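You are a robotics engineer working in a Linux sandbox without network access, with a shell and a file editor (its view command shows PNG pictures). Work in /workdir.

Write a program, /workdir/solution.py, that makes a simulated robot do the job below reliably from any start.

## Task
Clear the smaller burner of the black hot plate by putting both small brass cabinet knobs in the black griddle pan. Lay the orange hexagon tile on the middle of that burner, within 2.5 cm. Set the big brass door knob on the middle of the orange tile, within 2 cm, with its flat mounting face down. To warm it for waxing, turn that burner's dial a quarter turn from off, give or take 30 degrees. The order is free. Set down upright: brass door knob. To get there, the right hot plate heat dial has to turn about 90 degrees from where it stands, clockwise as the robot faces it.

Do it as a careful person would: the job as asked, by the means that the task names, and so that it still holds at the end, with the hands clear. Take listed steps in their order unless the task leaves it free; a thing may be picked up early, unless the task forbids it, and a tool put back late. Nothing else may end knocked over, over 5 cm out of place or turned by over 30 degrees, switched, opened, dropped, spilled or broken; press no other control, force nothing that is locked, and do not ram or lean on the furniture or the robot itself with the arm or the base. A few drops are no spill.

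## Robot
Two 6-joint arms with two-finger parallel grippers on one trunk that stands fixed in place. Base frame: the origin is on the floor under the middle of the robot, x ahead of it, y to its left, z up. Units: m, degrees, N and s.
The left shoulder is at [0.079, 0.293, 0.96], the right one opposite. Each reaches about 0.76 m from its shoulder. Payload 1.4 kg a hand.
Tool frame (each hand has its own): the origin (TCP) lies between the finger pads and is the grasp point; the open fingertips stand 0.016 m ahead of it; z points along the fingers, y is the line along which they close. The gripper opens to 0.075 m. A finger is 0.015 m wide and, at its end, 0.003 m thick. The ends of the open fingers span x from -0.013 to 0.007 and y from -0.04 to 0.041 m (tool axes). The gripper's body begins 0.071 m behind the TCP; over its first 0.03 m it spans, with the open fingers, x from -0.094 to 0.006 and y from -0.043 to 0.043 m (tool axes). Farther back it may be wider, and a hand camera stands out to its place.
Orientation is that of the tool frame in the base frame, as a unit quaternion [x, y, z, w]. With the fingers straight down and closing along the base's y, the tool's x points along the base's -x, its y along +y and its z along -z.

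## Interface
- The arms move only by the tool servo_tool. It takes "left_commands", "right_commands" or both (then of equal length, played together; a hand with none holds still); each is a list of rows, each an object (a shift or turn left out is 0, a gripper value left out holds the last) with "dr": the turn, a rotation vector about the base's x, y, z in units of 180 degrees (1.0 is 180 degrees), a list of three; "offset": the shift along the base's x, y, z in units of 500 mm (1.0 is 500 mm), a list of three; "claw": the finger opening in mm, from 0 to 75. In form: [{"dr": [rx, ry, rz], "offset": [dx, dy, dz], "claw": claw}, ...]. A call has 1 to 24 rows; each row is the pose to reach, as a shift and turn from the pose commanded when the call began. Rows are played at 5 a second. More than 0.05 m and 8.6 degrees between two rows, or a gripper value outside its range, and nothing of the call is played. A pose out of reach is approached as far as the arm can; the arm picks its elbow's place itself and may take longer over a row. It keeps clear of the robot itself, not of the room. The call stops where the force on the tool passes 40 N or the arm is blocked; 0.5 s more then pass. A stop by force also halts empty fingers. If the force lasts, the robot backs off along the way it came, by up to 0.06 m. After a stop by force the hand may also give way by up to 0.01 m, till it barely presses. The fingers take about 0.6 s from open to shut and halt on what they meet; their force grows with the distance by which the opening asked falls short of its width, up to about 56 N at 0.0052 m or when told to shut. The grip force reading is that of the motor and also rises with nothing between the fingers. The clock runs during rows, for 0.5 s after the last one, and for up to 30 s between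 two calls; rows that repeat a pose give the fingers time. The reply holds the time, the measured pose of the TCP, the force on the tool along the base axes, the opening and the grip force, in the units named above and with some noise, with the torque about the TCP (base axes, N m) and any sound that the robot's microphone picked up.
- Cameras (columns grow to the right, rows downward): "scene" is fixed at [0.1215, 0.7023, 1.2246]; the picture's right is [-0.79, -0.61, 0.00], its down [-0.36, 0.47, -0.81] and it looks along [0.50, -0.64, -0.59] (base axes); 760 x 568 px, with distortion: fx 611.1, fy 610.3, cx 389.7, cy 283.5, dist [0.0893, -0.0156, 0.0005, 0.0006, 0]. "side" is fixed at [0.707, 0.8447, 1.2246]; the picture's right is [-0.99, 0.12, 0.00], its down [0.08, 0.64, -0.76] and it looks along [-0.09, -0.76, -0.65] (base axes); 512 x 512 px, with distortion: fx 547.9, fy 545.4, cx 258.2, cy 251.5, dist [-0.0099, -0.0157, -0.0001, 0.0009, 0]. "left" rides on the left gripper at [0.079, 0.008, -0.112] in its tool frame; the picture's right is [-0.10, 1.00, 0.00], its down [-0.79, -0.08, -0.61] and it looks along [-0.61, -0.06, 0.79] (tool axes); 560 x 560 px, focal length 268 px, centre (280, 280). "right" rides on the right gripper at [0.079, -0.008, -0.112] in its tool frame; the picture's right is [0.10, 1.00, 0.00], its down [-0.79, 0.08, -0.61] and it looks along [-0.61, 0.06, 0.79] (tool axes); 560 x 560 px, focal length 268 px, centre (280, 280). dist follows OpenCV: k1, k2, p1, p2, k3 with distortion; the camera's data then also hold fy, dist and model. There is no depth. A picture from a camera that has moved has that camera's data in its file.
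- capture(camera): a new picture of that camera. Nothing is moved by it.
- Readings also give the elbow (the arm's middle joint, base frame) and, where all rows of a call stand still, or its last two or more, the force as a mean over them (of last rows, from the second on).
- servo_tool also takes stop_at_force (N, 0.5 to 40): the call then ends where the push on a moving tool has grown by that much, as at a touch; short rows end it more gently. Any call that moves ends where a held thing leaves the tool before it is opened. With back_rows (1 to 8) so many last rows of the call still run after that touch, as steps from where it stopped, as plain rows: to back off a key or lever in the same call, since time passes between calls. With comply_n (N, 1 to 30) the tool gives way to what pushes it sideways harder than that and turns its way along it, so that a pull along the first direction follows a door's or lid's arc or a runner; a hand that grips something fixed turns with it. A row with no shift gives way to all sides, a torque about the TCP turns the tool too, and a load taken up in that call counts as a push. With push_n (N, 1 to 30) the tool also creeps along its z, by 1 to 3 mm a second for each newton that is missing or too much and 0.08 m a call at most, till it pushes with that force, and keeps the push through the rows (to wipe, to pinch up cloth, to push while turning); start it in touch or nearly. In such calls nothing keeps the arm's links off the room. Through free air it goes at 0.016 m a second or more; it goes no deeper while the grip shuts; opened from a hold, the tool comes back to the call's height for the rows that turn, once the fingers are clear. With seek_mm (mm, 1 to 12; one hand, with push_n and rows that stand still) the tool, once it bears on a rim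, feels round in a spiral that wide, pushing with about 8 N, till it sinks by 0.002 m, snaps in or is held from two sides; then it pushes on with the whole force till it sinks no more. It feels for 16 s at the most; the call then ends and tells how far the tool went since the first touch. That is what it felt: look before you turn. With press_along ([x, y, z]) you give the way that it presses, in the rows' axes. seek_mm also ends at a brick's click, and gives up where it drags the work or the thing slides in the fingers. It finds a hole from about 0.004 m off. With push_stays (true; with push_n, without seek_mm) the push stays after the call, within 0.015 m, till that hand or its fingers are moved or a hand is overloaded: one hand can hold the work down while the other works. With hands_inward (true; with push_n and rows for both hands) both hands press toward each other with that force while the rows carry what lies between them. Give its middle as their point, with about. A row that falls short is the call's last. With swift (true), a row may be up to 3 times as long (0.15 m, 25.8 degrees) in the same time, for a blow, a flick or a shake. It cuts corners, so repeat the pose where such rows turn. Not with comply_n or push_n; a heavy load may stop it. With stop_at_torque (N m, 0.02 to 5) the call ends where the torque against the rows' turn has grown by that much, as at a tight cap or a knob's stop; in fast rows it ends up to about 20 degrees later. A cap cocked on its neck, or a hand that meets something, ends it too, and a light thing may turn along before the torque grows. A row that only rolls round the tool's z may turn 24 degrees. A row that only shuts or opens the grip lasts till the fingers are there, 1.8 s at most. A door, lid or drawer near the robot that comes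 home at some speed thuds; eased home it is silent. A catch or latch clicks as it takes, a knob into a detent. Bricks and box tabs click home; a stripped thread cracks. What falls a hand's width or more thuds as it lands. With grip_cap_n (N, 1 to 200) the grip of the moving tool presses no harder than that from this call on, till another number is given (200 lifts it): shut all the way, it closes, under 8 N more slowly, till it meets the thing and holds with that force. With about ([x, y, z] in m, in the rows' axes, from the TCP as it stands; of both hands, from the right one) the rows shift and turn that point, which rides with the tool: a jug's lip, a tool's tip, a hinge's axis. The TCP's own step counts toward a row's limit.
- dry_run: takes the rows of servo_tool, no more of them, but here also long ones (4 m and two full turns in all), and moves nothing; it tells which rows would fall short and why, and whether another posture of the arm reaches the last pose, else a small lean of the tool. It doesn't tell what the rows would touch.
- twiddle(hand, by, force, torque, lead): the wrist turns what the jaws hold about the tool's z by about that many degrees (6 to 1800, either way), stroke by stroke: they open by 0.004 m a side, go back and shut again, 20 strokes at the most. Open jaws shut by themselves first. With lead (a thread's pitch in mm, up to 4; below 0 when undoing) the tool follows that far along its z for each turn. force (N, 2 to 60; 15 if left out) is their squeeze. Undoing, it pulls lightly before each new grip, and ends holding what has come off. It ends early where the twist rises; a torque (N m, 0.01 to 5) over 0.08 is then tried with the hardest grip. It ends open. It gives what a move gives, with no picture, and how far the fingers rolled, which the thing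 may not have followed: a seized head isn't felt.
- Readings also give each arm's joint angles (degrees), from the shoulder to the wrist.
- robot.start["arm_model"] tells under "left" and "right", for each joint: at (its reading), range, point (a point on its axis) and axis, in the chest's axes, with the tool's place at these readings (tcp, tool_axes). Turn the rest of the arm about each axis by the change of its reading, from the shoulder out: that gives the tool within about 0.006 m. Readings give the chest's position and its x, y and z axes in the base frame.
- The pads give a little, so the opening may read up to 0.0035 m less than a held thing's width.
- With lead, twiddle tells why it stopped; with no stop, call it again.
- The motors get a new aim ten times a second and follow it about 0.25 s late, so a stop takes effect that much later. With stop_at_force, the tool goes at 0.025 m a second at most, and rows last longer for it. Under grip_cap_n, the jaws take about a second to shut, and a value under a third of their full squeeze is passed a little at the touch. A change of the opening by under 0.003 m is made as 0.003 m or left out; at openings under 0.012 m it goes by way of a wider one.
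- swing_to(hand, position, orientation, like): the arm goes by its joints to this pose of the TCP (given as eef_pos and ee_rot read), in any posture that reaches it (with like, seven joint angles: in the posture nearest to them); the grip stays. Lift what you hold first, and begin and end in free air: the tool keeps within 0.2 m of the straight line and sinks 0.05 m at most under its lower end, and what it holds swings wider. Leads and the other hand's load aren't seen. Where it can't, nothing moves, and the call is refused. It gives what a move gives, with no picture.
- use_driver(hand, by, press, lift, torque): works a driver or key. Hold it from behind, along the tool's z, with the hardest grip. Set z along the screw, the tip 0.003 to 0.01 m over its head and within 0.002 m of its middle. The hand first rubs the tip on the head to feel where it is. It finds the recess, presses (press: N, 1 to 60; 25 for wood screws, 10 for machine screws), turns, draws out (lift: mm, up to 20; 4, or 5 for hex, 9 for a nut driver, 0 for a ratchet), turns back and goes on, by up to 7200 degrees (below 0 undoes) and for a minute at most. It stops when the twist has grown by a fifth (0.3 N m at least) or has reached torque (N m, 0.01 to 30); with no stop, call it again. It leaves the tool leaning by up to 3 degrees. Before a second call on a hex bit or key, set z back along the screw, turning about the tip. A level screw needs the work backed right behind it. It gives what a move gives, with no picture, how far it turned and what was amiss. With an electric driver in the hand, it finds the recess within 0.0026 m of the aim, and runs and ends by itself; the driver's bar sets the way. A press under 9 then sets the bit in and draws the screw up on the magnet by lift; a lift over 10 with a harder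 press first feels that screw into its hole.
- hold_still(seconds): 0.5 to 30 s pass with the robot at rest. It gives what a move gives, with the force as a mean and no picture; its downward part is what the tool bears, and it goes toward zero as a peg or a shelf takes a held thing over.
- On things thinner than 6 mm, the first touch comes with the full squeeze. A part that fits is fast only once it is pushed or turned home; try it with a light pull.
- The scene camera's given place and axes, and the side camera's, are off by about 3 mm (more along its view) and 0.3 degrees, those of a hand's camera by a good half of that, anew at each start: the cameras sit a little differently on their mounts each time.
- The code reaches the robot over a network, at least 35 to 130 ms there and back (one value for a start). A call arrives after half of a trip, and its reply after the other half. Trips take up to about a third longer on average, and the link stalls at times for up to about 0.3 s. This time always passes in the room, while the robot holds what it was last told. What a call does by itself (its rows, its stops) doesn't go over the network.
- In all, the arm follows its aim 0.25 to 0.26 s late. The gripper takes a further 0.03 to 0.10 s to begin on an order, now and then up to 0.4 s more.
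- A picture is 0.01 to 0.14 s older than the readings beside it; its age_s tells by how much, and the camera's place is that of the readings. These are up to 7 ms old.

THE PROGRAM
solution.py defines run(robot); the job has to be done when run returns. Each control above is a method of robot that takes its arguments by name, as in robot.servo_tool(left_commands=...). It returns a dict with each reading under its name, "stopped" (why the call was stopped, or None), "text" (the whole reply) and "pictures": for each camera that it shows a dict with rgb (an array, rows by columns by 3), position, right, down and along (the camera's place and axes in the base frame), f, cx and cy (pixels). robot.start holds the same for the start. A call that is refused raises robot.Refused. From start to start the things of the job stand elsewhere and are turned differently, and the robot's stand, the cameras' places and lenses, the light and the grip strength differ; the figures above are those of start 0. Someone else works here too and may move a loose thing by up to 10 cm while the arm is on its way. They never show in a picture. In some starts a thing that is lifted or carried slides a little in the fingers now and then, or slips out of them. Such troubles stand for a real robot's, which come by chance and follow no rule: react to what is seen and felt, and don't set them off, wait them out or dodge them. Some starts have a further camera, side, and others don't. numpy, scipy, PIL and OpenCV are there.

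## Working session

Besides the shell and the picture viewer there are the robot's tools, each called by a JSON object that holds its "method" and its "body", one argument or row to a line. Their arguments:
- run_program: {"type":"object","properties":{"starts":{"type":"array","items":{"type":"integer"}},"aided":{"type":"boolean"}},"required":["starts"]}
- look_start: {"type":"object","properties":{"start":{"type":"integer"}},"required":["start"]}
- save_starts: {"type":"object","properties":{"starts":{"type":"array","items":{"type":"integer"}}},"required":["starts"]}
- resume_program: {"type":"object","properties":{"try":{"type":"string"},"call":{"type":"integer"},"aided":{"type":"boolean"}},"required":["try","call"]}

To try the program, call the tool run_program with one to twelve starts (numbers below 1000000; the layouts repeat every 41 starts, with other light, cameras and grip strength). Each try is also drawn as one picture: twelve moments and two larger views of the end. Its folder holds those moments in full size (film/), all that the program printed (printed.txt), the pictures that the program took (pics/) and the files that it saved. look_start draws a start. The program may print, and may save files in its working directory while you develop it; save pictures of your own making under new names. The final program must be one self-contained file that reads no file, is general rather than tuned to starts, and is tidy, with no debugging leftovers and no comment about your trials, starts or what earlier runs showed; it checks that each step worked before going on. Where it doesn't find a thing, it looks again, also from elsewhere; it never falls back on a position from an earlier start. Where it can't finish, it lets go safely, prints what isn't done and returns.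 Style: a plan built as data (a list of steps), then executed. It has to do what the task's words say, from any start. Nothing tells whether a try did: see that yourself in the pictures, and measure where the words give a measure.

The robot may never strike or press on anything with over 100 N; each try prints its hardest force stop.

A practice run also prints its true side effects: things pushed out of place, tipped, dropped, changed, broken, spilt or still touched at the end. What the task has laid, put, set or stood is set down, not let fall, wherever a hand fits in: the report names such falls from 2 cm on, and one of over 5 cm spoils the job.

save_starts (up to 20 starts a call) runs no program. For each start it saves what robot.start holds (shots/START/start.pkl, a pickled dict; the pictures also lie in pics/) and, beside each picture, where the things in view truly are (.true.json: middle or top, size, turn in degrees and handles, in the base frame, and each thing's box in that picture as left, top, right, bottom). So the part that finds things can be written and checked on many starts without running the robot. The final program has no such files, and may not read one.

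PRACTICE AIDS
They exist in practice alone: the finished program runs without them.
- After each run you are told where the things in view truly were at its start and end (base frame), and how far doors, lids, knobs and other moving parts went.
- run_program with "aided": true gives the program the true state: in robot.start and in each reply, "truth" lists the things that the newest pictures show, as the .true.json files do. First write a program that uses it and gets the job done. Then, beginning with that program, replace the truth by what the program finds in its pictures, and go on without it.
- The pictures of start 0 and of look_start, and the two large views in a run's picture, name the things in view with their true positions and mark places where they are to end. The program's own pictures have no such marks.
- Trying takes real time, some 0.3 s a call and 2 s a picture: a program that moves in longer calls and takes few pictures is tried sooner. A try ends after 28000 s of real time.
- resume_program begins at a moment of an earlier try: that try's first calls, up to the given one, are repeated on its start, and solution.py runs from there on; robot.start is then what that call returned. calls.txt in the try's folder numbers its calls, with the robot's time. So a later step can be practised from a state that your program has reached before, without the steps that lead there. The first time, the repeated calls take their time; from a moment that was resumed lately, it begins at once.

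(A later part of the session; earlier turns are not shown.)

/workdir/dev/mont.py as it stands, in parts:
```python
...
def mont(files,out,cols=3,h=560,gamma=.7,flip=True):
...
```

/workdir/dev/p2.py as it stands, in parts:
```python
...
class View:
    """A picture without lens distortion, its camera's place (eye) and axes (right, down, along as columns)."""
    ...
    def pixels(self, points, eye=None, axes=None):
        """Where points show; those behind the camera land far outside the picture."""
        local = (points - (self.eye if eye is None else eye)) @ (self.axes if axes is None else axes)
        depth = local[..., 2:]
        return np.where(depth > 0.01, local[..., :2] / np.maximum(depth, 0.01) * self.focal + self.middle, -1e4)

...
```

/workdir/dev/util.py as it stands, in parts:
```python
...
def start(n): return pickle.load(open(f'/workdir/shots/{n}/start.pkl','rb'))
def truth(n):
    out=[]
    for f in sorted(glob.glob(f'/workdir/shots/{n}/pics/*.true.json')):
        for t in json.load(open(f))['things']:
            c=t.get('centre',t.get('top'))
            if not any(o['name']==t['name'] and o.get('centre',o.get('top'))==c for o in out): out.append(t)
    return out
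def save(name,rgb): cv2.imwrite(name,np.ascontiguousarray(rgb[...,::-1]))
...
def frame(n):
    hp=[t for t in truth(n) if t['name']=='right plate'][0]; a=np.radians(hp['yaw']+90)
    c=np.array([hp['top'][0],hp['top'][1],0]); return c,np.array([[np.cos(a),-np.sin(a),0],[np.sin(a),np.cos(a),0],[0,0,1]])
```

```bash
cd /workdir/dev; cat p3.py p4.py; cat eh.py e7.py
```

```text
# ---------------------------------------------------------------- clearance

def hand_balls(opening):
    """Balls (x, y, z, radius; tool axes) that cover the hand; each radius includes the room it should keep."""
    balls = [(0.086, 0.0, -0.122, 0.021), (0.02, 0.0, -0.12, 0.01), (0.05, 0.0, -0.12, 0.01)]
    balls += [(-0.044, 0.0, z, 0.036) for z in (-0.11, -0.15, -0.185)]
    balls += [(x, y, z, 0.005) for x in (0.006, -0.044, -0.094) for y in (-0.043, 0, 0.043) for z in (-0.071, -0.09)]
    for back in (0.0, 0.012, 0.025, 0.04, 0.058, 0.076):
        for x in (0.006, -0.008 - back / 2, -0.008 - back):
            for y in (opening / 2, opening / 2 + 0.003 + 0.28 * back):
                balls += [(x, side * y, 0.016 - back, 0.04 * back) for side in (1, -1)]
    return np.array(balls)


@dataclass
class Solid:
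    """An upright box (two half sizes), cylinder (one) or tube (with a hollow) that the arms keep clear of."""
    centre: np.ndarray
    half: tuple
    top: float
    heading: float = 0.0
    hollow: float = 0.0

    def rim_distance(self, points):
        """The level distance of points from the outline, below 0 inside."""
        local = (points - self.centre) @ turn(2, self.heading)[:, :2]
        if len(self.half) == 2:
            over = np.abs(local) - self.half
            return np.linalg.norm(np.maximum(over, 0), axis=-1) + np.minimum(over.max(-1), 0)
        radius = np.linalg.norm(local, axis=-1)
        return np.maximum(radius - self.half[0], self.hollow - radius) if self.hollow else radius - self.half[0]

    def distance(self, points):
        aside, above = self.rim_distance(points), points[..., 2] - self.top
        return np.hypot(np.maximum(aside, 0), np.maximum(above, 0)) + np.minimum(np.maximum(aside, above), 0)


def clearance(side, joints, balls, solids):
    """The least room between the arm, with these balls on its tool, and the solids."""
    shoulder, elbow, wrist, knuckle, axes = skeleton(side, joints)
    tool = (knuckle + axes @ WRIST_TO_TCP)[..., None, :] + balls[:, :3] @ np.swapaxes(axes, -1, -2)
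    links = [(wrist + knuckle) / 2, wrist, elbow, (shoulder + elbow) / 2]
    links += [wrist + (elbow - wrist) * part for part in (0.25, 0.5, 0.75)]
    points = np.concatenate([tool, np.stack(links, -2)], -2)
    radii = np.r_[balls[:, 3], [0.06] * len(links)]
    return np.min([(solid.distance(points) - radii).min(-1) for solid in solids], axis=0)


# ---------------------------------------------------------------- driving an arm

FRICTION_LAG = np.array([0.2, 0.8, 0.35, 0.3, 0.22, 0.22])
STILL = np.array([0.3, 0.3, 0.3, 0.4, 0.4, 0.5])


class Arm:
    """One arm, driven by its true joint angles: the read ones plus the offsets that the pictures reveal."""

    def __init__(self, robot, side):
        self.robot, self.side = robot, side
        self.reply = robot.start
        self.offset = np.zeros(6)
        self.sag = np.zeros(6)
        self.sense = np.zeros(6)
        self.aim = self.read_pose()
        self.target = self.read_joints()

    def reading(self, name):
        return self.reply[f"{self.side}_{name}"]

    def read_pose(self):
        return np.array(self.reading("eef_pos")), Rotation.from_quat(self.reading("ee_rot")).as_matrix()

    def read_joints(self):
        angles, mirror = self.reading("joint angles"), -SIDES[self.side]
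        return np.array([mirror * angles[0], angles[1], angles[3] - WRIST_KINK, angles[4],
                         mirror * (angles[5] - 90), mirror * angles[6]])

    def opening(self):
        return self.reading("gripper_width")

    def joints(self):
        return self.read_joints() + self.offset

    def pose(self):
        """Where the TCP and the tool's axes truly are."""
        tcp, axes = self.read_pose()
        read_tcp, read_axes = forward(self.side, self.read_joints())
        true_tcp, true_axes = forward(self.side, self.joints())
        return tcp + true_tcp - read_tcp, true_axes @ read_axes.T @ axes

    def goal(self):
        """The pose that the arm was last sent to."""
        return forward(self.side, self.target + self.offset)

    def solve(self, tcp, axes):
        """True joint angles for poses, with the elbow kept short of its stretched end."""
        joints, _ = inverse(self.side, tcp, axes)
        short = np.maximum(JOINT_LOW[2] + self.offset[2] - joints[..., 2], 0)
        return joints + short[..., None] * [0, -0.49, 1, -0.51, 0, 0]

    def follow(self, path, claws=None, sags=None, learn=True, **options):
        """Play true joint angles as rows, leading each joint by its friction and its sag."""
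        poses = []
        for index, target in enumerate(np.asarray(path) - self.offset):
            self.sense = np.clip(self.sense + (target - self.target) / STILL, -1, 1)
            self.target = target
            if sags is not None:
                self.sag = sags[index]
            command = target + self.sag + FRICTION_LAG * self.sense
            command[2] = max(command[2], JOINT_LOW[2] - 1)
            command = np.clip(command, JOINT_LOW - 1.4, JOINT_HIGH + 1.4)
            poses.append(forward(self.side, command))
        for first in range(0, len(poses), 24):
            rows = [{"offset": ((tcp - self.aim[0]) / 0.5).tolist(), "dr": (spin_between(self.aim[1], axes) / 180).tolist()}
                    for tcp, axes in poses[first:first + 24]]
            if claws is not None:
                for row, claw in zip(rows, np.broadcast_to(claws, len(poses))[first:]):
                    row["claw"] = float(claw) * 1000
            self.reply = self.robot.servo_tool(**{f"{self.side}_commands": rows}, **options)
            self.aim = poses[first + len(rows) - 1]
            if self.reply["stopped"]:
                self.aim, self.target, self.sense = self.read_pose(), self.read_joints(), np.zeros(6)
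                raise Trouble(f"the {self.side} arm was stopped: {self.reply['stopped']}")
        if learn:
            lag = command - self.read_joints() - self.sag
            slack = FRICTION_LAG * (1 - np.abs(self.sense))
            surplus = lag - FRICTION_LAG * self.sense
            self.sag = self.sag + 0.5 * (surplus - np.clip(surplus, -slack, slack))

    def swing(self, joints, **options):
        """Go to true joint angles, all joints in step."""
        start = self.target + self.offset
        tcp, axes = forward(self.side, np.linspace(start, joints, 21))
        rows = 20 * max(np.linalg.norm(np.diff(tcp, axis=0), axis=1).max() / 0.03,
                        np.linalg.norm(spin_between(axes[:-1], axes[1:]), axis=1).max() / 6.5)
        self.follow(start + eased(rows)[:, None] * (joints - start), **options)

    def straight(self, tcp, axes=None, step=0.008):
        """True joint angles along a straight line to a pose."""
        start, start_axes = self.goal()
        twist = np.zeros(3) if axes is None else spin_between(start_axes, axes)
        parts = eased(max(np.linalg.norm(tcp - start) / step, np.linalg.norm(twist) / 4))[:, None]
        return self.solve(start + parts * (tcp - start), spin(parts * twist) @ start_axes)

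    def glide(self, tcp, axes=None, step=0.008, **options):
        self.follow(self.straight(tcp, axes, step), **options)

    def settle(self, tcp, axes, tolerance=0.0015, tries=4):
        """Take out what is left of the error, mostly with the light joints. Returns the last error."""
        for _ in range(tries):
            now, now_axes = self.pose()
            if np.linalg.norm(tcp - now) < tolerance:
                break
            joints = self.joints()
            base, base_axes = forward(self.side, joints)
            moved, moved_axes = forward(self.side, joints + 0.1 * np.eye(6))
            effect = np.c_[(moved - base) * 1000, spin_between(base_axes, moved_axes) * 0.6].T * 10
            error = np.r_[(tcp - now) * 1000, spin_between(now_axes, axes) * 0.6]
            effort = np.diag([0.6, 2.0, 0.6, 0.3, 0.3, 0.2])
            change = np.linalg.lstsq(np.r_[effect, effort], np.r_[error, np.zeros(6)], rcond=None)[0]
            change = np.clip(change, -2.5, 2.5)
            self.target = self.read_joints()
            self.follow(joints + [[0.5], [1.0]] * change)
        return tcp - self.pose()[0]

    def grip(self, opening, force=200):
        self.follow([self.target + self.offset] * 4, claws=opening, learn=False, grip_cap_n=force)


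def eased(rows):
    """Parts of a move, from just above 0 to 1, that slow down toward the end; none is longer than 1 / rows."""
    count = int(rows * 1.2) + 2
    speed = np.minimum(np.arange(count, 0, -1) / 3, 1) * np.minimum(np.arange(1, count + 1) / 2, 1)
    return np.cumsum(speed) / speed.sum()
np.set_printoptions(precision=4,suppress=True,linewidth=200)
TN='hexagon floor tile'; BN='finish nail box'; DN='brass door knob'; KN='cabinet knob'; RD='right hot plate heat dial'
def setup(robot):
    global look
    A={s:Arm(robot,s) for s in SIDES}; L,Rr=A['left'],A['right']
    Rr.offset=np.array([0.1,-0.25,0.55,-0.23,0.07,-1.21]); L.offset=np.array([.64,1.1,-1.99,2.72,-.05,4.56])
    def look(*names,cam='scene'):
        T=robot.capture(camera=cam)['truth']; o=[t for t in T if t['name'] in names]
        print('    truth',[(t['name'][:9],t['centre'],t.get('yaw'),t.get('tilt',t.get('now'))) for t in o]); return o
    return L,Rr,np.array([.59,.015,0])
def go(a,p,R,tag='',**k):
    a.glide(p,R,**k); e0=p-a.pose()[0]; e=a.settle(p,R)
    print(tag,(e0*1e3).round(1),(e*1e3).round(1),'rot',spin_between(R,a.pose()[1]).round(1),'sag',a.sag.round(1),'w',a.opening())
def st(a,tag): print(tag,'err',((a.pose()[0]-a.goal()[0])*1e3).round(1),'lag',(a.target-a.read_joints()).round(1),'F',a.reading('contact_force'),'w',a.opening(),a.reading('grip_force'))
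PARK=np.array([20,5,115,45,0,0.])
def run(robot):
    L,a,c=setup(robot); a.swing(PARK*[-1,1,1,1,1,1])
    for k in range(6):
        Ks=sorted([t['centre'] for t in look(KN) if t['centre'][1]<.13])
        if not Ks: break
        K=np.array(Ks[0])-.0125*Z; hold=np.array([-.003,0,.006]); R=attitude(-28,48); p=K+.017*Z-R@hold
        try:
            L.swing(L.solve(p-.04*R[:,2]+.02*Z,R),claws=.05); L.glide(p,R,step=.004); L.settle(p,R); L.grip(0); st(L,'grip'); L.glide(p+.035*Z)
            if L.opening()<.01: continue
            R=attitude(-8,48); p=c+[-.04,.17+.05*len(Ks),.5195+.017]-R@hold
            L.swing(L.solve(p+.03*Z,R)); L.glide(p,R,step=.004); L.settle(p,R); L.grip(.045); L.glide(p-.04*R[:,2]+.03*Z)
        except Trouble as e: print(e); L.glide(L.goal()[0]+[-.05,0,.05])
    L.swing(PARK)
    C=c+[-.14,-.235,.4935]; R=attitude(0,70); p=C+[.034+.007,0,.004]
    a.swing(a.solve(p+.1*Z,R),claws=.070); go(a,p+.03*Z,R,'over'); go(a,p,R,'hook',step=.004); robot.capture(camera='right'); sag=a.sag.copy()
    for k in (1,2,3): go(a,p-X*.036*k/3,R,'pull',step=.002); look(TN,BN)
    a.sag=sag; go(a,p-.02*X,R,'free',step=.003); look(TN); a.glide(p-.02*X+.04*Z); C=np.array(look(TN)[0]['centre']); C[2]=.4935
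    pit=42; f=level(0); R=attitude(0,pit,-90); up=R[:,1]*np.sign(R[2,1]); E=C-.042*f-.0035*Z; w=.055
    p=E+R[:,2]*.004+up*(w/2-.005)
    print(inverse('right',p,R),inverse('right',p-.03*f,R),inverse('right',p-.03*f+.05*Z,R))
    a.swing(a.solve(p+.08*Z-.03*f,R),claws=w); go(a,p-.03*f,R,'before'); go(a,p,R,'in',step=.004); look(TN); robot.capture(camera='right')
    F=E+.084*f; n=10; ps=[]; ws=[]
    for k in range(1,n+1):
        th=pit*k/n; e=F+.084*(-f*np.cos(np.radians(th))+Z*np.sin(np.radians(th))); rest=np.radians(pit-th)
        g=.007/np.cos(rest)+.023*np.tan(rest)+.008; ws.append(g); ps.append(e+R[:,2]*.004+up*g/2)
    a.follow(a.solve(np.array(ps[:5]),R),claws=ws[:5],grip_cap_n=200); st(a,'half'); look(TN); robot.capture(camera='right')
    a.follow(a.solve(np.array(ps[5:]),R),claws=ws[5:],grip_cap_n=200); st(a,'scooped'); look(TN); robot.capture(camera='right')
    a.glide(a.goal()[0]-up*.004,claws=0,grip_cap_n=200); a.grip(0); st(a,'shut'); look(TN)
    a.glide(a.goal()[0]+.06*Z); st(a,'lifted'); t=look(TN)[0]; P,Rt=a.pose(); print('in hand',Rt.T@(t['centre']-P)); robot.capture(camera='right')
    G=c+.515*Z; R=attitude(30,35,-90); pit=35; f=level(30); up=R[:,1]*np.sign(R[2,1])
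    F=G+.042*f; held=F-R[:,2]*(.084-.004)+up*.0035
    a.swing(a.solve(held+.05*Z,R)); go(a,held+.004*Z,R,'down',step=.005); look(TN); robot.capture(camera='side')
    ps=[]; ws=[]; low=np.degrees(np.arcsin((.02*np.sin(np.radians(pit))+.004)/.084))
    for k in range(0,n+1):
        th=pit+(low-pit)*k/n; e=F+.084*(-f*np.cos(np.radians(th))+Z*np.sin(np.radians(th))); rest=np.radians(pit-th)
        g=.007/np.cos(rest)+.023*np.tan(rest)+.012; ws.append(g); ps.append(e+R[:,2]*.004+up*g/2)
    a.follow(a.solve(np.array(ps),R),claws=ws); st(a,'lowered'); look(TN); robot.capture(camera='right')
    a.glide(a.goal()[0]-.032*f+.002*Z,step=.003); st(a,'out'); look(TN); print('goal',G)
    a.glide(a.goal()[0]-.02*f+.06*Z); C=np.array(look(TN)[0]['centre'])
    K=np.array([.579,-.286,.44]); hold=np.array([-.005,0,.003]); R=attitude(2,52); p=K+.046*Z-R@hold
    a.swing(a.solve(p-.05*R[:,2]+.06*Z,R),claws=.075); go(a,p-.05*R[:,2],R,'pre'); robot.capture(camera='right'); go(a,p,R,'at',step=.004); robot.capture(camera='right'); sag=a.sag.copy()
    a.grip(0); st(a,'grip'); a.glide(p+.04*Z,step=.004); st(a,'up'); look(DN); go(a,p+.08*Z,R,'up'); go(a,p+.13*Z,R,'up'); look(DN); robot.capture(camera='right')
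    R=attitude(31,50); p=np.r_[C[:2],.522+.046]-R@hold; print(inverse('right',p,R))
    a.swing(a.solve(p+.04*Z,R)); go(a,p+.004*Z,R,'down',step=.004); look(DN)
    path=a.straight(p,step=.0007); a.follow(path,sags=np.linspace(a.sag,sag,len(path)),learn=False); st(a,'set'); look(DN)
    a.grip(.075); st(a,'open'); a.glide(p-.06*R[:,2]+.01*Z); look(DN,TN)
    a.glide(a.goal()[0]+[-.05,0,.05])
    Ax=X*.977-Z*.21; D=c+[-.138,0,.4785]
    def at(th,back=0):
        R=spin(th*Ax)@attitude(0,12)@turn(1,28); return D-R@[-.001,0,.011]-back*Ax,R
    p,R=at(-30,.04); print(inverse('right',p,R),inverse('right',*at(55)))
    a.swing(a.solve(p+.04*Z,R),claws=.05); go(a,p,R,'pre'); robot.capture(camera='right'); go(a,*at(-30),'at',step=.003); robot.capture(camera='right'); look(RD)
    a.grip(0,30); st(a,'grip'); look(RD); robot.capture(camera='right')
    for t0 in (-30,0,30):
        a.follow([a.solve(*at(t)) for t in np.linspace(t0,t0+30,11)[1:]],learn=False); st(a,'turned'); look(RD); robot.capture(camera='right')
    a.grip(.05); look(RD); a.glide(*at(60,.04)); robot.capture(camera='right'); go(a,*at(0,.04)); robot.capture(camera='right'); look(RD)
```

```bash
cd /workdir/dev; cat util.py tw.py t5.py; cat ef.py | head -150; cat zoom.py mont.py
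```

```text
import pickle, json, glob, os
import numpy as np, cv2
def start(n): return pickle.load(open(f'/workdir/shots/{n}/start.pkl','rb'))
def truth(n):
    out=[]
    for f in sorted(glob.glob(f'/workdir/shots/{n}/pics/*.true.json')):
        for t in json.load(open(f))['things']:
            c=t.get('centre',t.get('top'))
            if not any(o['name']==t['name'] and o.get('centre',o.get('top'))==c for o in out): out.append(t)
    return out
def save(name,rgb): cv2.imwrite(name,np.ascontiguousarray(rgb[...,::-1]))
def project(p,X):
    X=np.asarray(X,float); d=X-np.asarray(p['position']); 
    z=d@np.asarray(p['along']); x=d@np.asarray(p['right'])/z; y=d@np.asarray(p['down'])/z
    if 'dist' in p:
        k1,k2,p1,p2,k3=p['dist']; r2=x*x+y*y; g=1+k1*r2+k2*r2*r2+k3*r2**3
        x,y=x*g+2*p1*x*y+p2*(r2+2*x*x),y*g+p1*(r2+2*y*y)+2*p2*x*y
    return np.stack([p['f']*x+p['cx'],p.get('fy',p['f'])*y+p['cy']],-1)
def frame(n):
    hp=[t for t in truth(n) if t['name']=='right plate'][0]; a=np.radians(hp['yaw']+90)
    c=np.array([hp['top'][0],hp['top'][1],0]); return c,np.array([[np.cos(a),-np.sin(a),0],[np.sin(a),np.cos(a),0],[0,0,1]])
exec(open('/workdir/dev/p1.py').read()+open('/workdir/dev/p3.py').read())
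from util import start,truth,frame,save,project
np.set_printoptions(precision=3,suppress=True,linewidth=220)
def solids(n):
    c,R=frame(n); yaw=heading_of(R[:,0]); w=lambda x,y,z=0: c+R@[x,y,z]
    return dict(counter=Solid(w(.02,.3),(.26,.715),.44,yaw),plate=Solid(w(-.002,.125),(.127,.25),.505,yaw),burner=Solid(w(0,0),(.078,),.515),
      pan=Solid(w(-.02,.24),(.125,),.533,hollow=.103),floor=Solid(w(-.02,.24),(.11,),.52),box=Solid(w(-.14,-.235),(.045,.03),.49,yaw),
      oven=Solid(w(0.02,-.72),(.24,.3),.73,yaw),cup=Solid(w(-.11,-.49),(.065,),.9)),w,yaw
def ok(side,p,R):
    q,m=inverse(side,p,R); return q,(m>.001)&((q>JOINT_LOW)&(q<JOINT_HIGH)).all(-1)
exec(open('p1.py').read()+open('p2.py').read()+open('p3.py').read())
from util import start,truth,frame,save
import time,sys
np.set_printoptions(precision=3,suppress=True,linewidth=220)
TOP=[(-.1248,-.124,.5016),(.1238,-.124,.5016),(.1238,.374,.5016),(-.1248,.374,.5016)]
BOT=[(-.1348,-.1226,.4497),(.1217,-.1226,.4497),(.1217,.373,.4497),(-.1348,.373,.4497)]
M=np.r_[outline(TOP,.04),outline(BOT,.04)]-.125*Y
T=grid(np.arange(.25,.85,.015),np.arange(-.6,.6,.015),np.arange(-75,76,5.))
print(len(T),len(M)//2)
for n in range(0,60,3):
    s=start(n); c,R=frame(n); t=np.r_[(c+R@[0,.125,0])[:2],heading_of(R[:,0])]; out=[]
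    for cam in ('scene','side'):
        v=View(s['pictures'][cam]); t0=time.time()
        sc=edge_scores([v],lambda p:[v.pixels(placed(M,p))],T,5,True); b=T[sc.argmax()]; far=(np.linalg.norm((T-b)*[1,1,.004],axis=1)>.07)
        out+=[b-t,round(sc.max(),2),round(sc[far].max(),2),round(time.time()-t0,1)]
    print(n,*out)
from util import *
from scipy.spatial.transform import Rotation as Rot
from scipy.optimize import least_squares
np.set_printoptions(precision=4,suppress=True,linewidth=170)
DIM=dict(xtf=-.125,xtb=.125,xbf=-.136,xbb=.125,zt=.505,zb=.452,y0t=-.125,y0b=-.125,y1t=.375,y1b=.375,cf=-.24,cb=.28,ce=-.42,panz=.535,panr=.125,rb=.0725,rr=.08,zr=.506)
def corners(D):
    V=np.zeros((2,2,2,3))
    for i in (0,1):
        for j in (0,1):
            for k in (0,1):
                V[i,j,k]=[D['x'+'bt'[k]+'fb'[i]],D['y%d%s'%(j,'bt'[k])],D['z'+'bt'[k]]]
    return V
def curves(D):
    V=corners(D); out={}
    def seg(name,a,b,n,faces=None):
        t=((np.arange(n)+.5)/n*.94+.03)[:,None]; a=np.array(a); b=np.array(b)
        out[name]=(a+(b-a)*t,np.tile((b-a)/np.linalg.norm(b-a),(n,1)),faces)
    def circ(name,c,r,n):
        t=np.arange(n)*2*np.pi/n; out[name]=(np.array(c)+r*np.c_[np.cos(t),np.sin(t),0*t],np.c_[-np.sin(t),np.cos(t),0*t],None)
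    for i in (0,1):
        for j in (0,1):
            seg('z%d%d'%(i,j),V[i,j,0],V[i,j,1],8,(i,2+j))
            seg('y%d%d'%(i,j),V[i,0,j],V[i,1,j],50,(i,4+j))
            seg('x%d%d'%(i,j),V[0,i,j],V[1,i,j],25,(2+i,4+j))
    seg('cf',(D['cf'],D['ce'],.44),(D['cf'],.5,.44),70); seg('cb',(D['cb'],D['ce'],.44),(D['cb'],.5,.44),50); seg('ce',(D['cf'],D['ce'],.44),(D['cb'],D['ce'],.44),40)
    circ('pan',(-.02,.24,D['panz']),D['panr'],60)
    t=np.radians(30+60*np.arange(7)); H=np.c_[-.14+.045*np.cos(t),-.235+.045*np.sin(t),t*0+.497]
    for i in range(6): seg('t%d'%i,H[i],H[i+1],6)
    return out
def planes(D):
    V=corners(D); P=[]; c=V.reshape(-1,3).mean(0)
    for F in (V[0],V[1],V[:,0],V[:,1],V[:,:,0],V[:,:,1]):
        n=np.cross(F[1,1]-F[0,0],F[1,0]-F[0,1]); n/=np.linalg.norm(n); m=F.reshape(-1,3).mean(0)
        if n@(m-c)<0: n=-n
        P.append([*n,n@m])
    return np.array(P)
def hidden(X,C,PL,D,pan=True):
    d=C-X; a=PL[:,3]-.002-X@PL[:,:3].T; b=d@PL[:,:3].T
    with np.errstate(all='ignore'):
        t=a/b; lo=np.where(b<0,t,0).max(1); hi=np.where(b>0,t,1).min(1)
    h=np.maximum(lo,0)<np.minimum(hi,1)
    if pan:
      for z,r in ((D['panz'],.13),(.515,.11)):
        t=(z-X[:,2])/d[:,2]; Y=X+t[:,None]*d; h|=(t>0)&(np.hypot(Y[:,0]+.02,Y[:,1]-.24)<r)
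    return h
class Cam:
    def __init__(s,p,c,R):
        s.p=p; s.C=R.T@(np.array(p['position'])-c); M=np.array([p['right'],p['down'],p['along']])@R
        u,_,v=np.linalg.svd(M); s.M=u@v; s.hand='dist' not in p
        rgb=cv2.GaussianBlur(p['rgb'].astype(np.float32),(0,0),.7); s.im=np.sqrt(rgb+4)
        s.mask=np.ones(rgb.shape[:2],np.uint8)
    def pose(s,x): return s.C+x[:3],s.M@Rot.from_rotvec(x[3:6]).as_matrix().T
    def proj(s,X,x=np.zeros(6)):
        C,M=s.pose(x); q=dict(s.p); q.update(position=C,right=M[0],down=M[1],along=M[2]); uv=project(q,X)-.5
        d=(X-C)@M.T; bad=(d[:,2]<.02)|(np.hypot(d[:,0],d[:,1])>1.6*d[:,2]); uv[bad]=-1e3
        return uv
def hand_mask(p,width):
    # finger hulls in tool axes
    m=np.ones(p['rgb'].shape[:2],np.uint8); R=p['Rt']; T=p['Pt']
    for sg in (1,-1):
        w=width/2
        pts=np.array([[.008,w-.001,.018],[-.014,w-.001,.018],[.008,w+.005,.018],[.008,w-.001,-.066],[.008,w+.03,-.066],[.008,w+.03,-.05],[-.085,w-.001,-.055],[-.085,w+.02,-.055]])*[1,sg,1]
        cv2.fillConvexPoly(m,cv2.convexHull(project(p,pts@R.T+T).astype(np.int32)),0)
    pts=np.array([[x,y,z] for x in (.008,-.09) for y in (-.058,.058) for z in (-.057,-.085)])
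    cv2.fillConvexPoly(m,cv2.convexHull(project(p,pts@R.T+T).astype(np.int32)),0)
    m[460:,160:400]=0
    return cv2.erode(m,np.ones((5,5)))
def visible(cam,x,D,use=None):
    C,M=cam.pose(x); PL=planes(D); vis=PL[:,:3]@C>PL[:,3]; sel=[]; i0=0
    for name,(X,T,f) in curves(D).items():
        ok=np.ones(len(X),bool)
        if f is not None and vis[f[0]]==vis[f[1]]: ok[:]=False
        if name!='pan': ok&=~hidden(X,C,PL,D)
        else: ok&=(X-[-.02,.24,X[0,2]])@(C-[-.02,.24,0])<0
        if use is not None and not use(name): ok[:]=False
        sel.append(ok)
    return np.concatenate(sel)
def allpts(D):
    c=curves(D); return np.vstack([v[0] for v in c.values()]),np.vstack([v[1] for v in c.values()]),np.concatenate([[k]*len(v[0]) for k,v in c.items()])
def normals(cam,x,X,T):
    uv=cam.proj(X,x); t=cam.proj(X+.001*T,x)-uv; t/=np.linalg.norm(t,axis=1,keepdims=True)+1e-9
    h,w=cam.mask.shape; ok=(uv[:,0]>4)&(uv[:,0]<w-5)&(uv[:,1]>4)&(uv[:,1]<h-5)
    ok[ok]=cam.mask[uv[ok,1].astype(int),uv[ok,0].astype(int)]>0
    return uv,t,np.c_[-t[:,1],t[:,0]],ok
def search(cam,uv,t,n,r):
    s=np.arange(-r-1,r+1.01,.5); P=0
    for k in (-2,0,2):
        g=(uv[:,None]+s[None,:,None]*n[:,None]+k*t[:,None]).astype(np.float32)
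        P=P+cv2.remap(cam.im,g[...,0],g[...,1],cv2.INTER_LINEAR,borderMode=cv2.BORDER_REPLICATE)/3
    G=np.linalg.norm(P[:,2:]-P[:,:-2],axis=2)/1.732; s=s[1:-1]
    pk=(G[:,1:-1]>=G[:,2:])&(G[:,1:-1]>=G[:,:-2]); S=G[:,1:-1]*pk*np.exp(-.5*(s[1:-1]/r)**2); j=S.argmax(1)+1; i=np.arange(len(uv))
    a,b,c=G[i,j-1],G[i,j],G[i,j+1]; off=s[j]+.25*(a-c)/np.minimum(a-2*b+c,-1e-6)
    return uv+off[:,None]*n,np.where(S.max(1)>0,b,0)
def coarse(cam,D,span,x0=np.zeros(6)):
    X,T,N=allpts(D); v=visible(cam,x0,D); uv,t,n,ok=normals(cam,x0,X[v],T[v]); X=X[v][ok]; n=n[ok]
    g=cv2.GaussianBlur(cam.im.mean(2),(0,0),1.2); gx=cv2.Sobel(g,-1,1,0)/8; gy=cv2.Sobel(g,-1,0,1)/8; mag=np.hypot(gx,gy)+1e-6
    K=12; maps=[]
    for k in range(K):
        c=np.abs(gx*np.cos(k*np.pi/K)+gy*np.sin(k*np.pi/K))/mag
        maps.append(cv2.GaussianBlur((np.minimum(mag,.5)*c**10*cam.mask).astype(np.float32),(0,0),2))
    maps=np.array(maps); kk=np.round(np.arctan2(n[:,1],n[:,0])/np.pi*K).astype(int)%K
    C,M=cam.pose(x0); piv=C+.137*M[2]; best=(-1,None); a=np.radians(np.arange(-span,span+.1,1.0)); h,w=cam.mask.shape
    for rx in a:
      for ry in a:
        W=np.array([[rx,ry,rz] for rz in a]); Rm=Rot.from_rotvec(W@M).as_matrix()
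        Cs=piv+Rm@(C-piv); d=np.einsum('kij,knj->kni',M@Rm.transpose(0,2,1),X[None]-Cs[:,None])
        u=np.clip(cam.p['f']*d[...,0]/d[...,2]+cam.p['cx'],0,w-1).astype(int); vv=np.clip(cam.p['f']*d[...,1]/d[...,2]+cam.p['cy'],0,h-1).astype(int)
        sc=maps[kk[None],vv,u].sum(1); j=sc.argmax()
        if sc[j]>best[0]: best=(sc[j],np.r_[Cs[j]-cam.C,(Rot.from_matrix(Rm[j])*Rot.from_rotvec(x0[3:])).as_rotvec()])
    return best[1]
def refine(cam,D,x,sig,radii=(8,5,3,2),use=None):
    X,T,N=allpts(D)
    for r in radii:
        v=np.flatnonzero(visible(cam,x,D,use)); uv,t,n,ok=normals(cam,x,X[v],T[v]); v=v[ok]; n=n[ok]
        m,st=search(cam,uv[ok],t[ok],n,r); w=np.clip((st-.12)/.4,0,1)
        for it in range(4):
            res=((cam.proj(X[v],x)-m)*n).sum(1); J=np.array([((cam.proj(X[v],x+1e-5*e)-m)*n).sum(1)-res for e in np.eye(6)]).T/1e-5
            ww=w/(1+(res/(r/4))**2)**2 if it else w/(1+(res/(r/2))**2)
            H=J.T@(ww[:,None]*J)+np.diag(1/sig**2); x=x-np.linalg.solve(H,J.T@(ww*res)+x/sig**2)
    return x,dict(idx=v,m=m,n=n,w=ww,res=res,st=st,cov=np.linalg.inv(H))
def draw(cam,D,x,info=None,k=1.6):
    X,T,N=allpts(D); im=cv2.resize((255*(cam.p['rgb']/255.)**.6*(.6+.4*cam.mask[...,None])).astype(np.uint8),None,fx=k,fy=k,interpolation=cv2.INTER_CUBIC)
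    for u,w in zip(cam.proj(X[info['idx']],x),info['w']): cv2.circle(im,tuple(((u+.5)*k).astype(int)),1,(0,255,0) if w>.25 else (255,0,0),-1)
    return im[::-1,::-1] if cam.hand else im
def mkcam(r,name,c,R):
    p=dict(r['pictures'][name]); cam=Cam(p,c,R)
    if cam.hand:
        p['Rt']=Rot.from_quat(r[name+'_ee_rot']).as_matrix(); p['Pt']=np.array(r[name+'_eef_pos']); cam.mask=hand_mask(p,r[name+'_gripper_width'])
    return cam
SF=np.r_[[.004]*3,np.radians([.3]*3)]; SH=np.r_[[.015]*3,np.radians([4]*3)]
if __name__=='__main__':
    o=[]
    for n,name in ((0,'right'),(0,'left'),(1,'left'),(5,'right'),(9,'left'),(28,'right')):
        cam=mkcam(start(n),name,*frame(n)); x=coarse(cam,DIM,7); x1,info=refine(cam,DIM,x,SH); print(n,x[:3]*1e3,np.degrees(x[3:]),x1[:3]*1e3,np.degrees(x1[3:]),info['w'].mean())
        o.append(draw(cam,DIM,x1,info,1.15))
    save('c1.png',np.vstack([np.hstack(o[:3]),np.hstack(o[3:])]))
import sys,glob,json
from util import *
# zoom.py run x y z radius cols size patterns...
run=sys.argv[1]; P=np.array([float(v) for v in sys.argv[2:5]]); rad=float(sys.argv[5]); cols=int(sys.argv[6]); S=int(sys.argv[7]); o=[]
for k in sys.argv[8:]:
  for f in sorted(glob.glob(f'/workdir/runs/{run}*/pics/{k}*.png')):
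    import os
    j=f[:-4]+'.json'; p=json.load(open(j)); im=cv2.imread(f)
    u=project(p,P); r=rad*p['f']/((P-p['position'])@p['along']); Zm=S/(2*r); M=np.array([[Zm,0,-(u[0]-r)*Zm],[0,Zm,-(u[1]-r)*Zm]])
    im=cv2.warpAffine((255*(im/255.)**.65).astype(np.uint8),M,(S,S),flags=cv2.INTER_CUBIC)
    if 'dist' not in p: im=im[::-1,::-1].copy()
    cv2.putText(im,f.split('/')[-3][4:]+' '+os.path.basename(f)[:-4],(4,16),0,.55,(0,255,255),1); o.append(im)
while len(o)%cols: o.append(o[0]*0)
cv2.imwrite('c1.png',np.vstack([np.hstack(o[i:i+cols]) for i in range(0,len(o),cols)]))
import sys,cv2,numpy as np,os
def mont(files,out,cols=3,h=560,gamma=.7,flip=True):
    ims=[]
    for f in files:
        im=cv2.imread(f); 
        if flip and ('left' in os.path.basename(f) or 'right' in os.path.basename(f)): im=im[::-1,::-1]
        im=cv2.resize(im,(int(im.shape[1]*h/im.shape[0]),h),interpolation=cv2.INTER_CUBIC)
        im=(255*(im/255.)**gamma).astype(np.uint8); cv2.putText(im,os.path.basename(f),(4,16),0,.55,(0,255,255),1); ims.append(im)
    rows=[np.hstack(ims[i:i+cols]) for i in range(0,len(ims),cols)]; W=max(r.shape[1] for r in rows)
    cv2.imwrite(out,np.vstack([np.pad(r,((0,0),(0,W-r.shape[1]),(0,0))) for r in rows]))
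if __name__=='__main__':
    import glob
    d=sys.argv[1]; fs=[]
    for k in sys.argv[4:]: fs+=sorted(glob.glob(f'/workdir/runs/{d}*/pics/{k}*.png'))
    mont(fs,'/workdir/dev/c1.png',int(sys.argv[2]),int(sys.argv[3]))
```

```bash
cd /workdir/dev; python mont.py 014 2 500 000 2>/dev/null; python - <<'E'
from util import *
import mont
mont.mont([f'/workdir/start0/pics/000_{c}.png' for c in ('scene','side','left','right')],'c1.png',2,560,0.8)
for t in truth(0): print(t)
s=start(0); print(s.keys()); print({k:v for k,v in s['pictures']['left'].items() if k!='rgb'})
E
```

```text
{'name': 'cabinet knob', 'centre': [0.59, 0.03, 0.527], 'size': [0.03, 0.03, 0.025], 'yaw': 180.0, 'tilt': 0, 'foot_top_z': [0.515, 0.54], 'box': [219, 254, 234, 272]}
{'name': 'griddle pan', 'centre': [0.686, 0.217, 0.537], 'size': [0.402, 0.25, 0.053], 'yaw': -30.0, 'tilt': 0, 'foot_top_z': [0.51, 0.563], 'handles': [[0.809, 0.146, 0.545]], 'box': [281, 199, 422, 359]}
{'name': 'cabinet knob', 'centre': [0.65, 0.05, 0.527], 'size': [0.03, 0.03, 0.025], 'yaw': 180.0, 'tilt': 0, 'foot_top_z': [0.515, 0.54], 'box': [237, 278, 252, 294]}
{'name': 'hexagon floor tile', 'centre': [0.5, -0.22, 0.493], 'size': [0.09, 0.078, 0.007], 'yaw': 180.0, 'tilt': 0, 'foot_top_z': [0.49, 0.497], 'box': [59, 207, 109, 249]}
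{'name': 'right plate', 'top': [0.64, 0.015, 0.515], 'size': [0.112, 0.112], 'yaw': -90.0}
{'name': 'brass door knob', 'centre': [0.619, -0.248, 0.472], 'size': [0.062, 0.062, 0.064], 'yaw': 51.0, 'tilt': 0, 'foot_top_z': [0.44, 0.504], 'box': [94, 253, 134, 288]}
{'name': 'right hot plate heat dial', 'centre': [0.499, 0.015, 0.479], 'handles': [[0.5, 0.015, 0.478]], 'moves': 'turns', 'axis': [-0.98, 0.0, 0.21], 'pivot': [0.509, 0.015, 0.476], 'now': 210.0, 'shut_open': [210.0, 0.0], 'box': [199, 195, 219, 218]}
{'name': 'soda cup', 'centre': [0.53, -0.475, 0.815], 'size': [0.124, 0.121, 0.17], 'yaw': 180.0, 'tilt': 0, 'foot_top_z': [0.73, 0.9]}
{'name': 'finish nail box', 'centre': [0.5, -0.22, 0.465], 'size': [0.09, 0.06, 0.05], 'yaw': 180.0, 'tilt': 0, 'foot_top_z': [0.44, 0.49], 'box': [56, 192, 125, 249]}
{'name': 'left hot plate heat dial', 'centre': [0.499, 0.265, 0.479], 'handles': [[0.5, 0.265, 0.478]], 'moves': 'turns', 'axis': [-0.98, 0.0, 0.21], 'pivot': [0.509, 0.265, 0.476], 'now': 210.0, 'shut_open': [210.0, 0.0], 'box': [340, 175, 361, 199]}
{'name': 'hot plate', 'centre': [0.635, 0.14, 0.477], 'size': [0.5, 0.261, 0.075], 'yaw': -90.0, 'tilt': 0, 'foot_top_z': [0.44, 0.515], 'box': [144, 176, 431, 319]}
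dict_keys(['stopped', 'text', 'clock', 'left_eef_pos', 'left_ee_rot', 'left_contact_force', 'left_torque', 'left_gripper_width', 'left_grip_force', 'left_joint angles', 'left_elbow', 'right_eef_pos', 'right_ee_rot', 'right_contact_force', 'right_torque', 'right_gripper_width', 'right_grip_force', 'right_joint angles', 'right_elbow', 'chest position', 'chest axes', 'pictures', 'arm_model'])
{'position': array([0.3172, 0.1761, 0.9286]), 'right': array([0.099 , 0.9951, 0.0061]), 'down': array([ 0.7833, -0.0816,  0.6163]), 'along': array([ 0.6137, -0.0563, -0.7875]), 'f': 267.8, 'cx': 280.0, 'cy': 280.0, 'age_s': 0.073}
```

View /workdir/dev/c1.png

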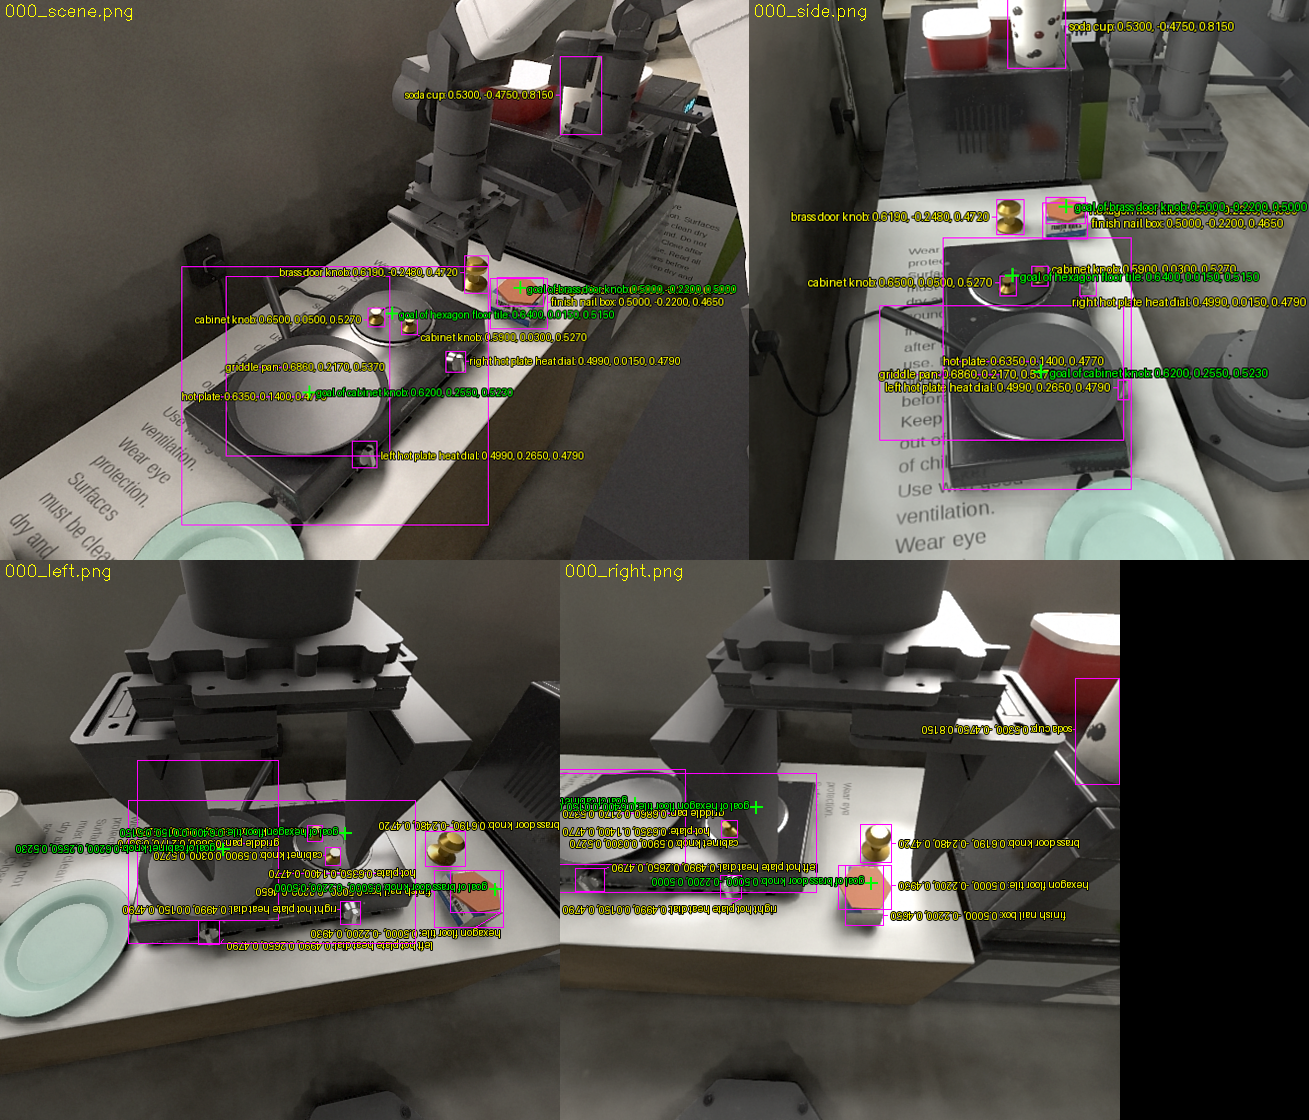

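```bash
cd /workdir/dev; cat > t6.py <<'E'
exec(open('p1.py').read()+open('p2.py').read()+open('p3.py').read())
from util import start,truth,frame,save
import sys
o=[]
for n in map(int,sys.argv[1:]):
    s=start(n); c,R=frame(n); row=[]
    for cam in ('scene','side','left','right'):
        if cam not in s['pictures']: row.append(np.zeros((160,400,3),np.uint8)); continue
        v=View(s['pictures'][cam]); P=c+R@[-.05,-.12,.49]; u=v.pixels(P); r=.2*v.focal[0]/((P-v.eye)@v.axes[:,2]); k=100/r
        M=np.array([[k,0,100-u[0]*k],[0,k,80-u[1]*k]])
        a=cv2.warpAffine(np.clip(v.tone**2-4,0,255),M,(200,160)); b=cv2.warpAffine(np.dstack([v.colours['orange'],v.colours['brass'],0*v.colours['brass']]).astype(np.float32)*255,M,(200,160))
        row.append(np.hstack([a,b]).astype(np.uint8))
    o.append(np.hstack(row))
save('c1.png',np.vstack(o))
E
python t6.py 0 1 2 3 4 5 6 7 8
```

```text
(no output)
```

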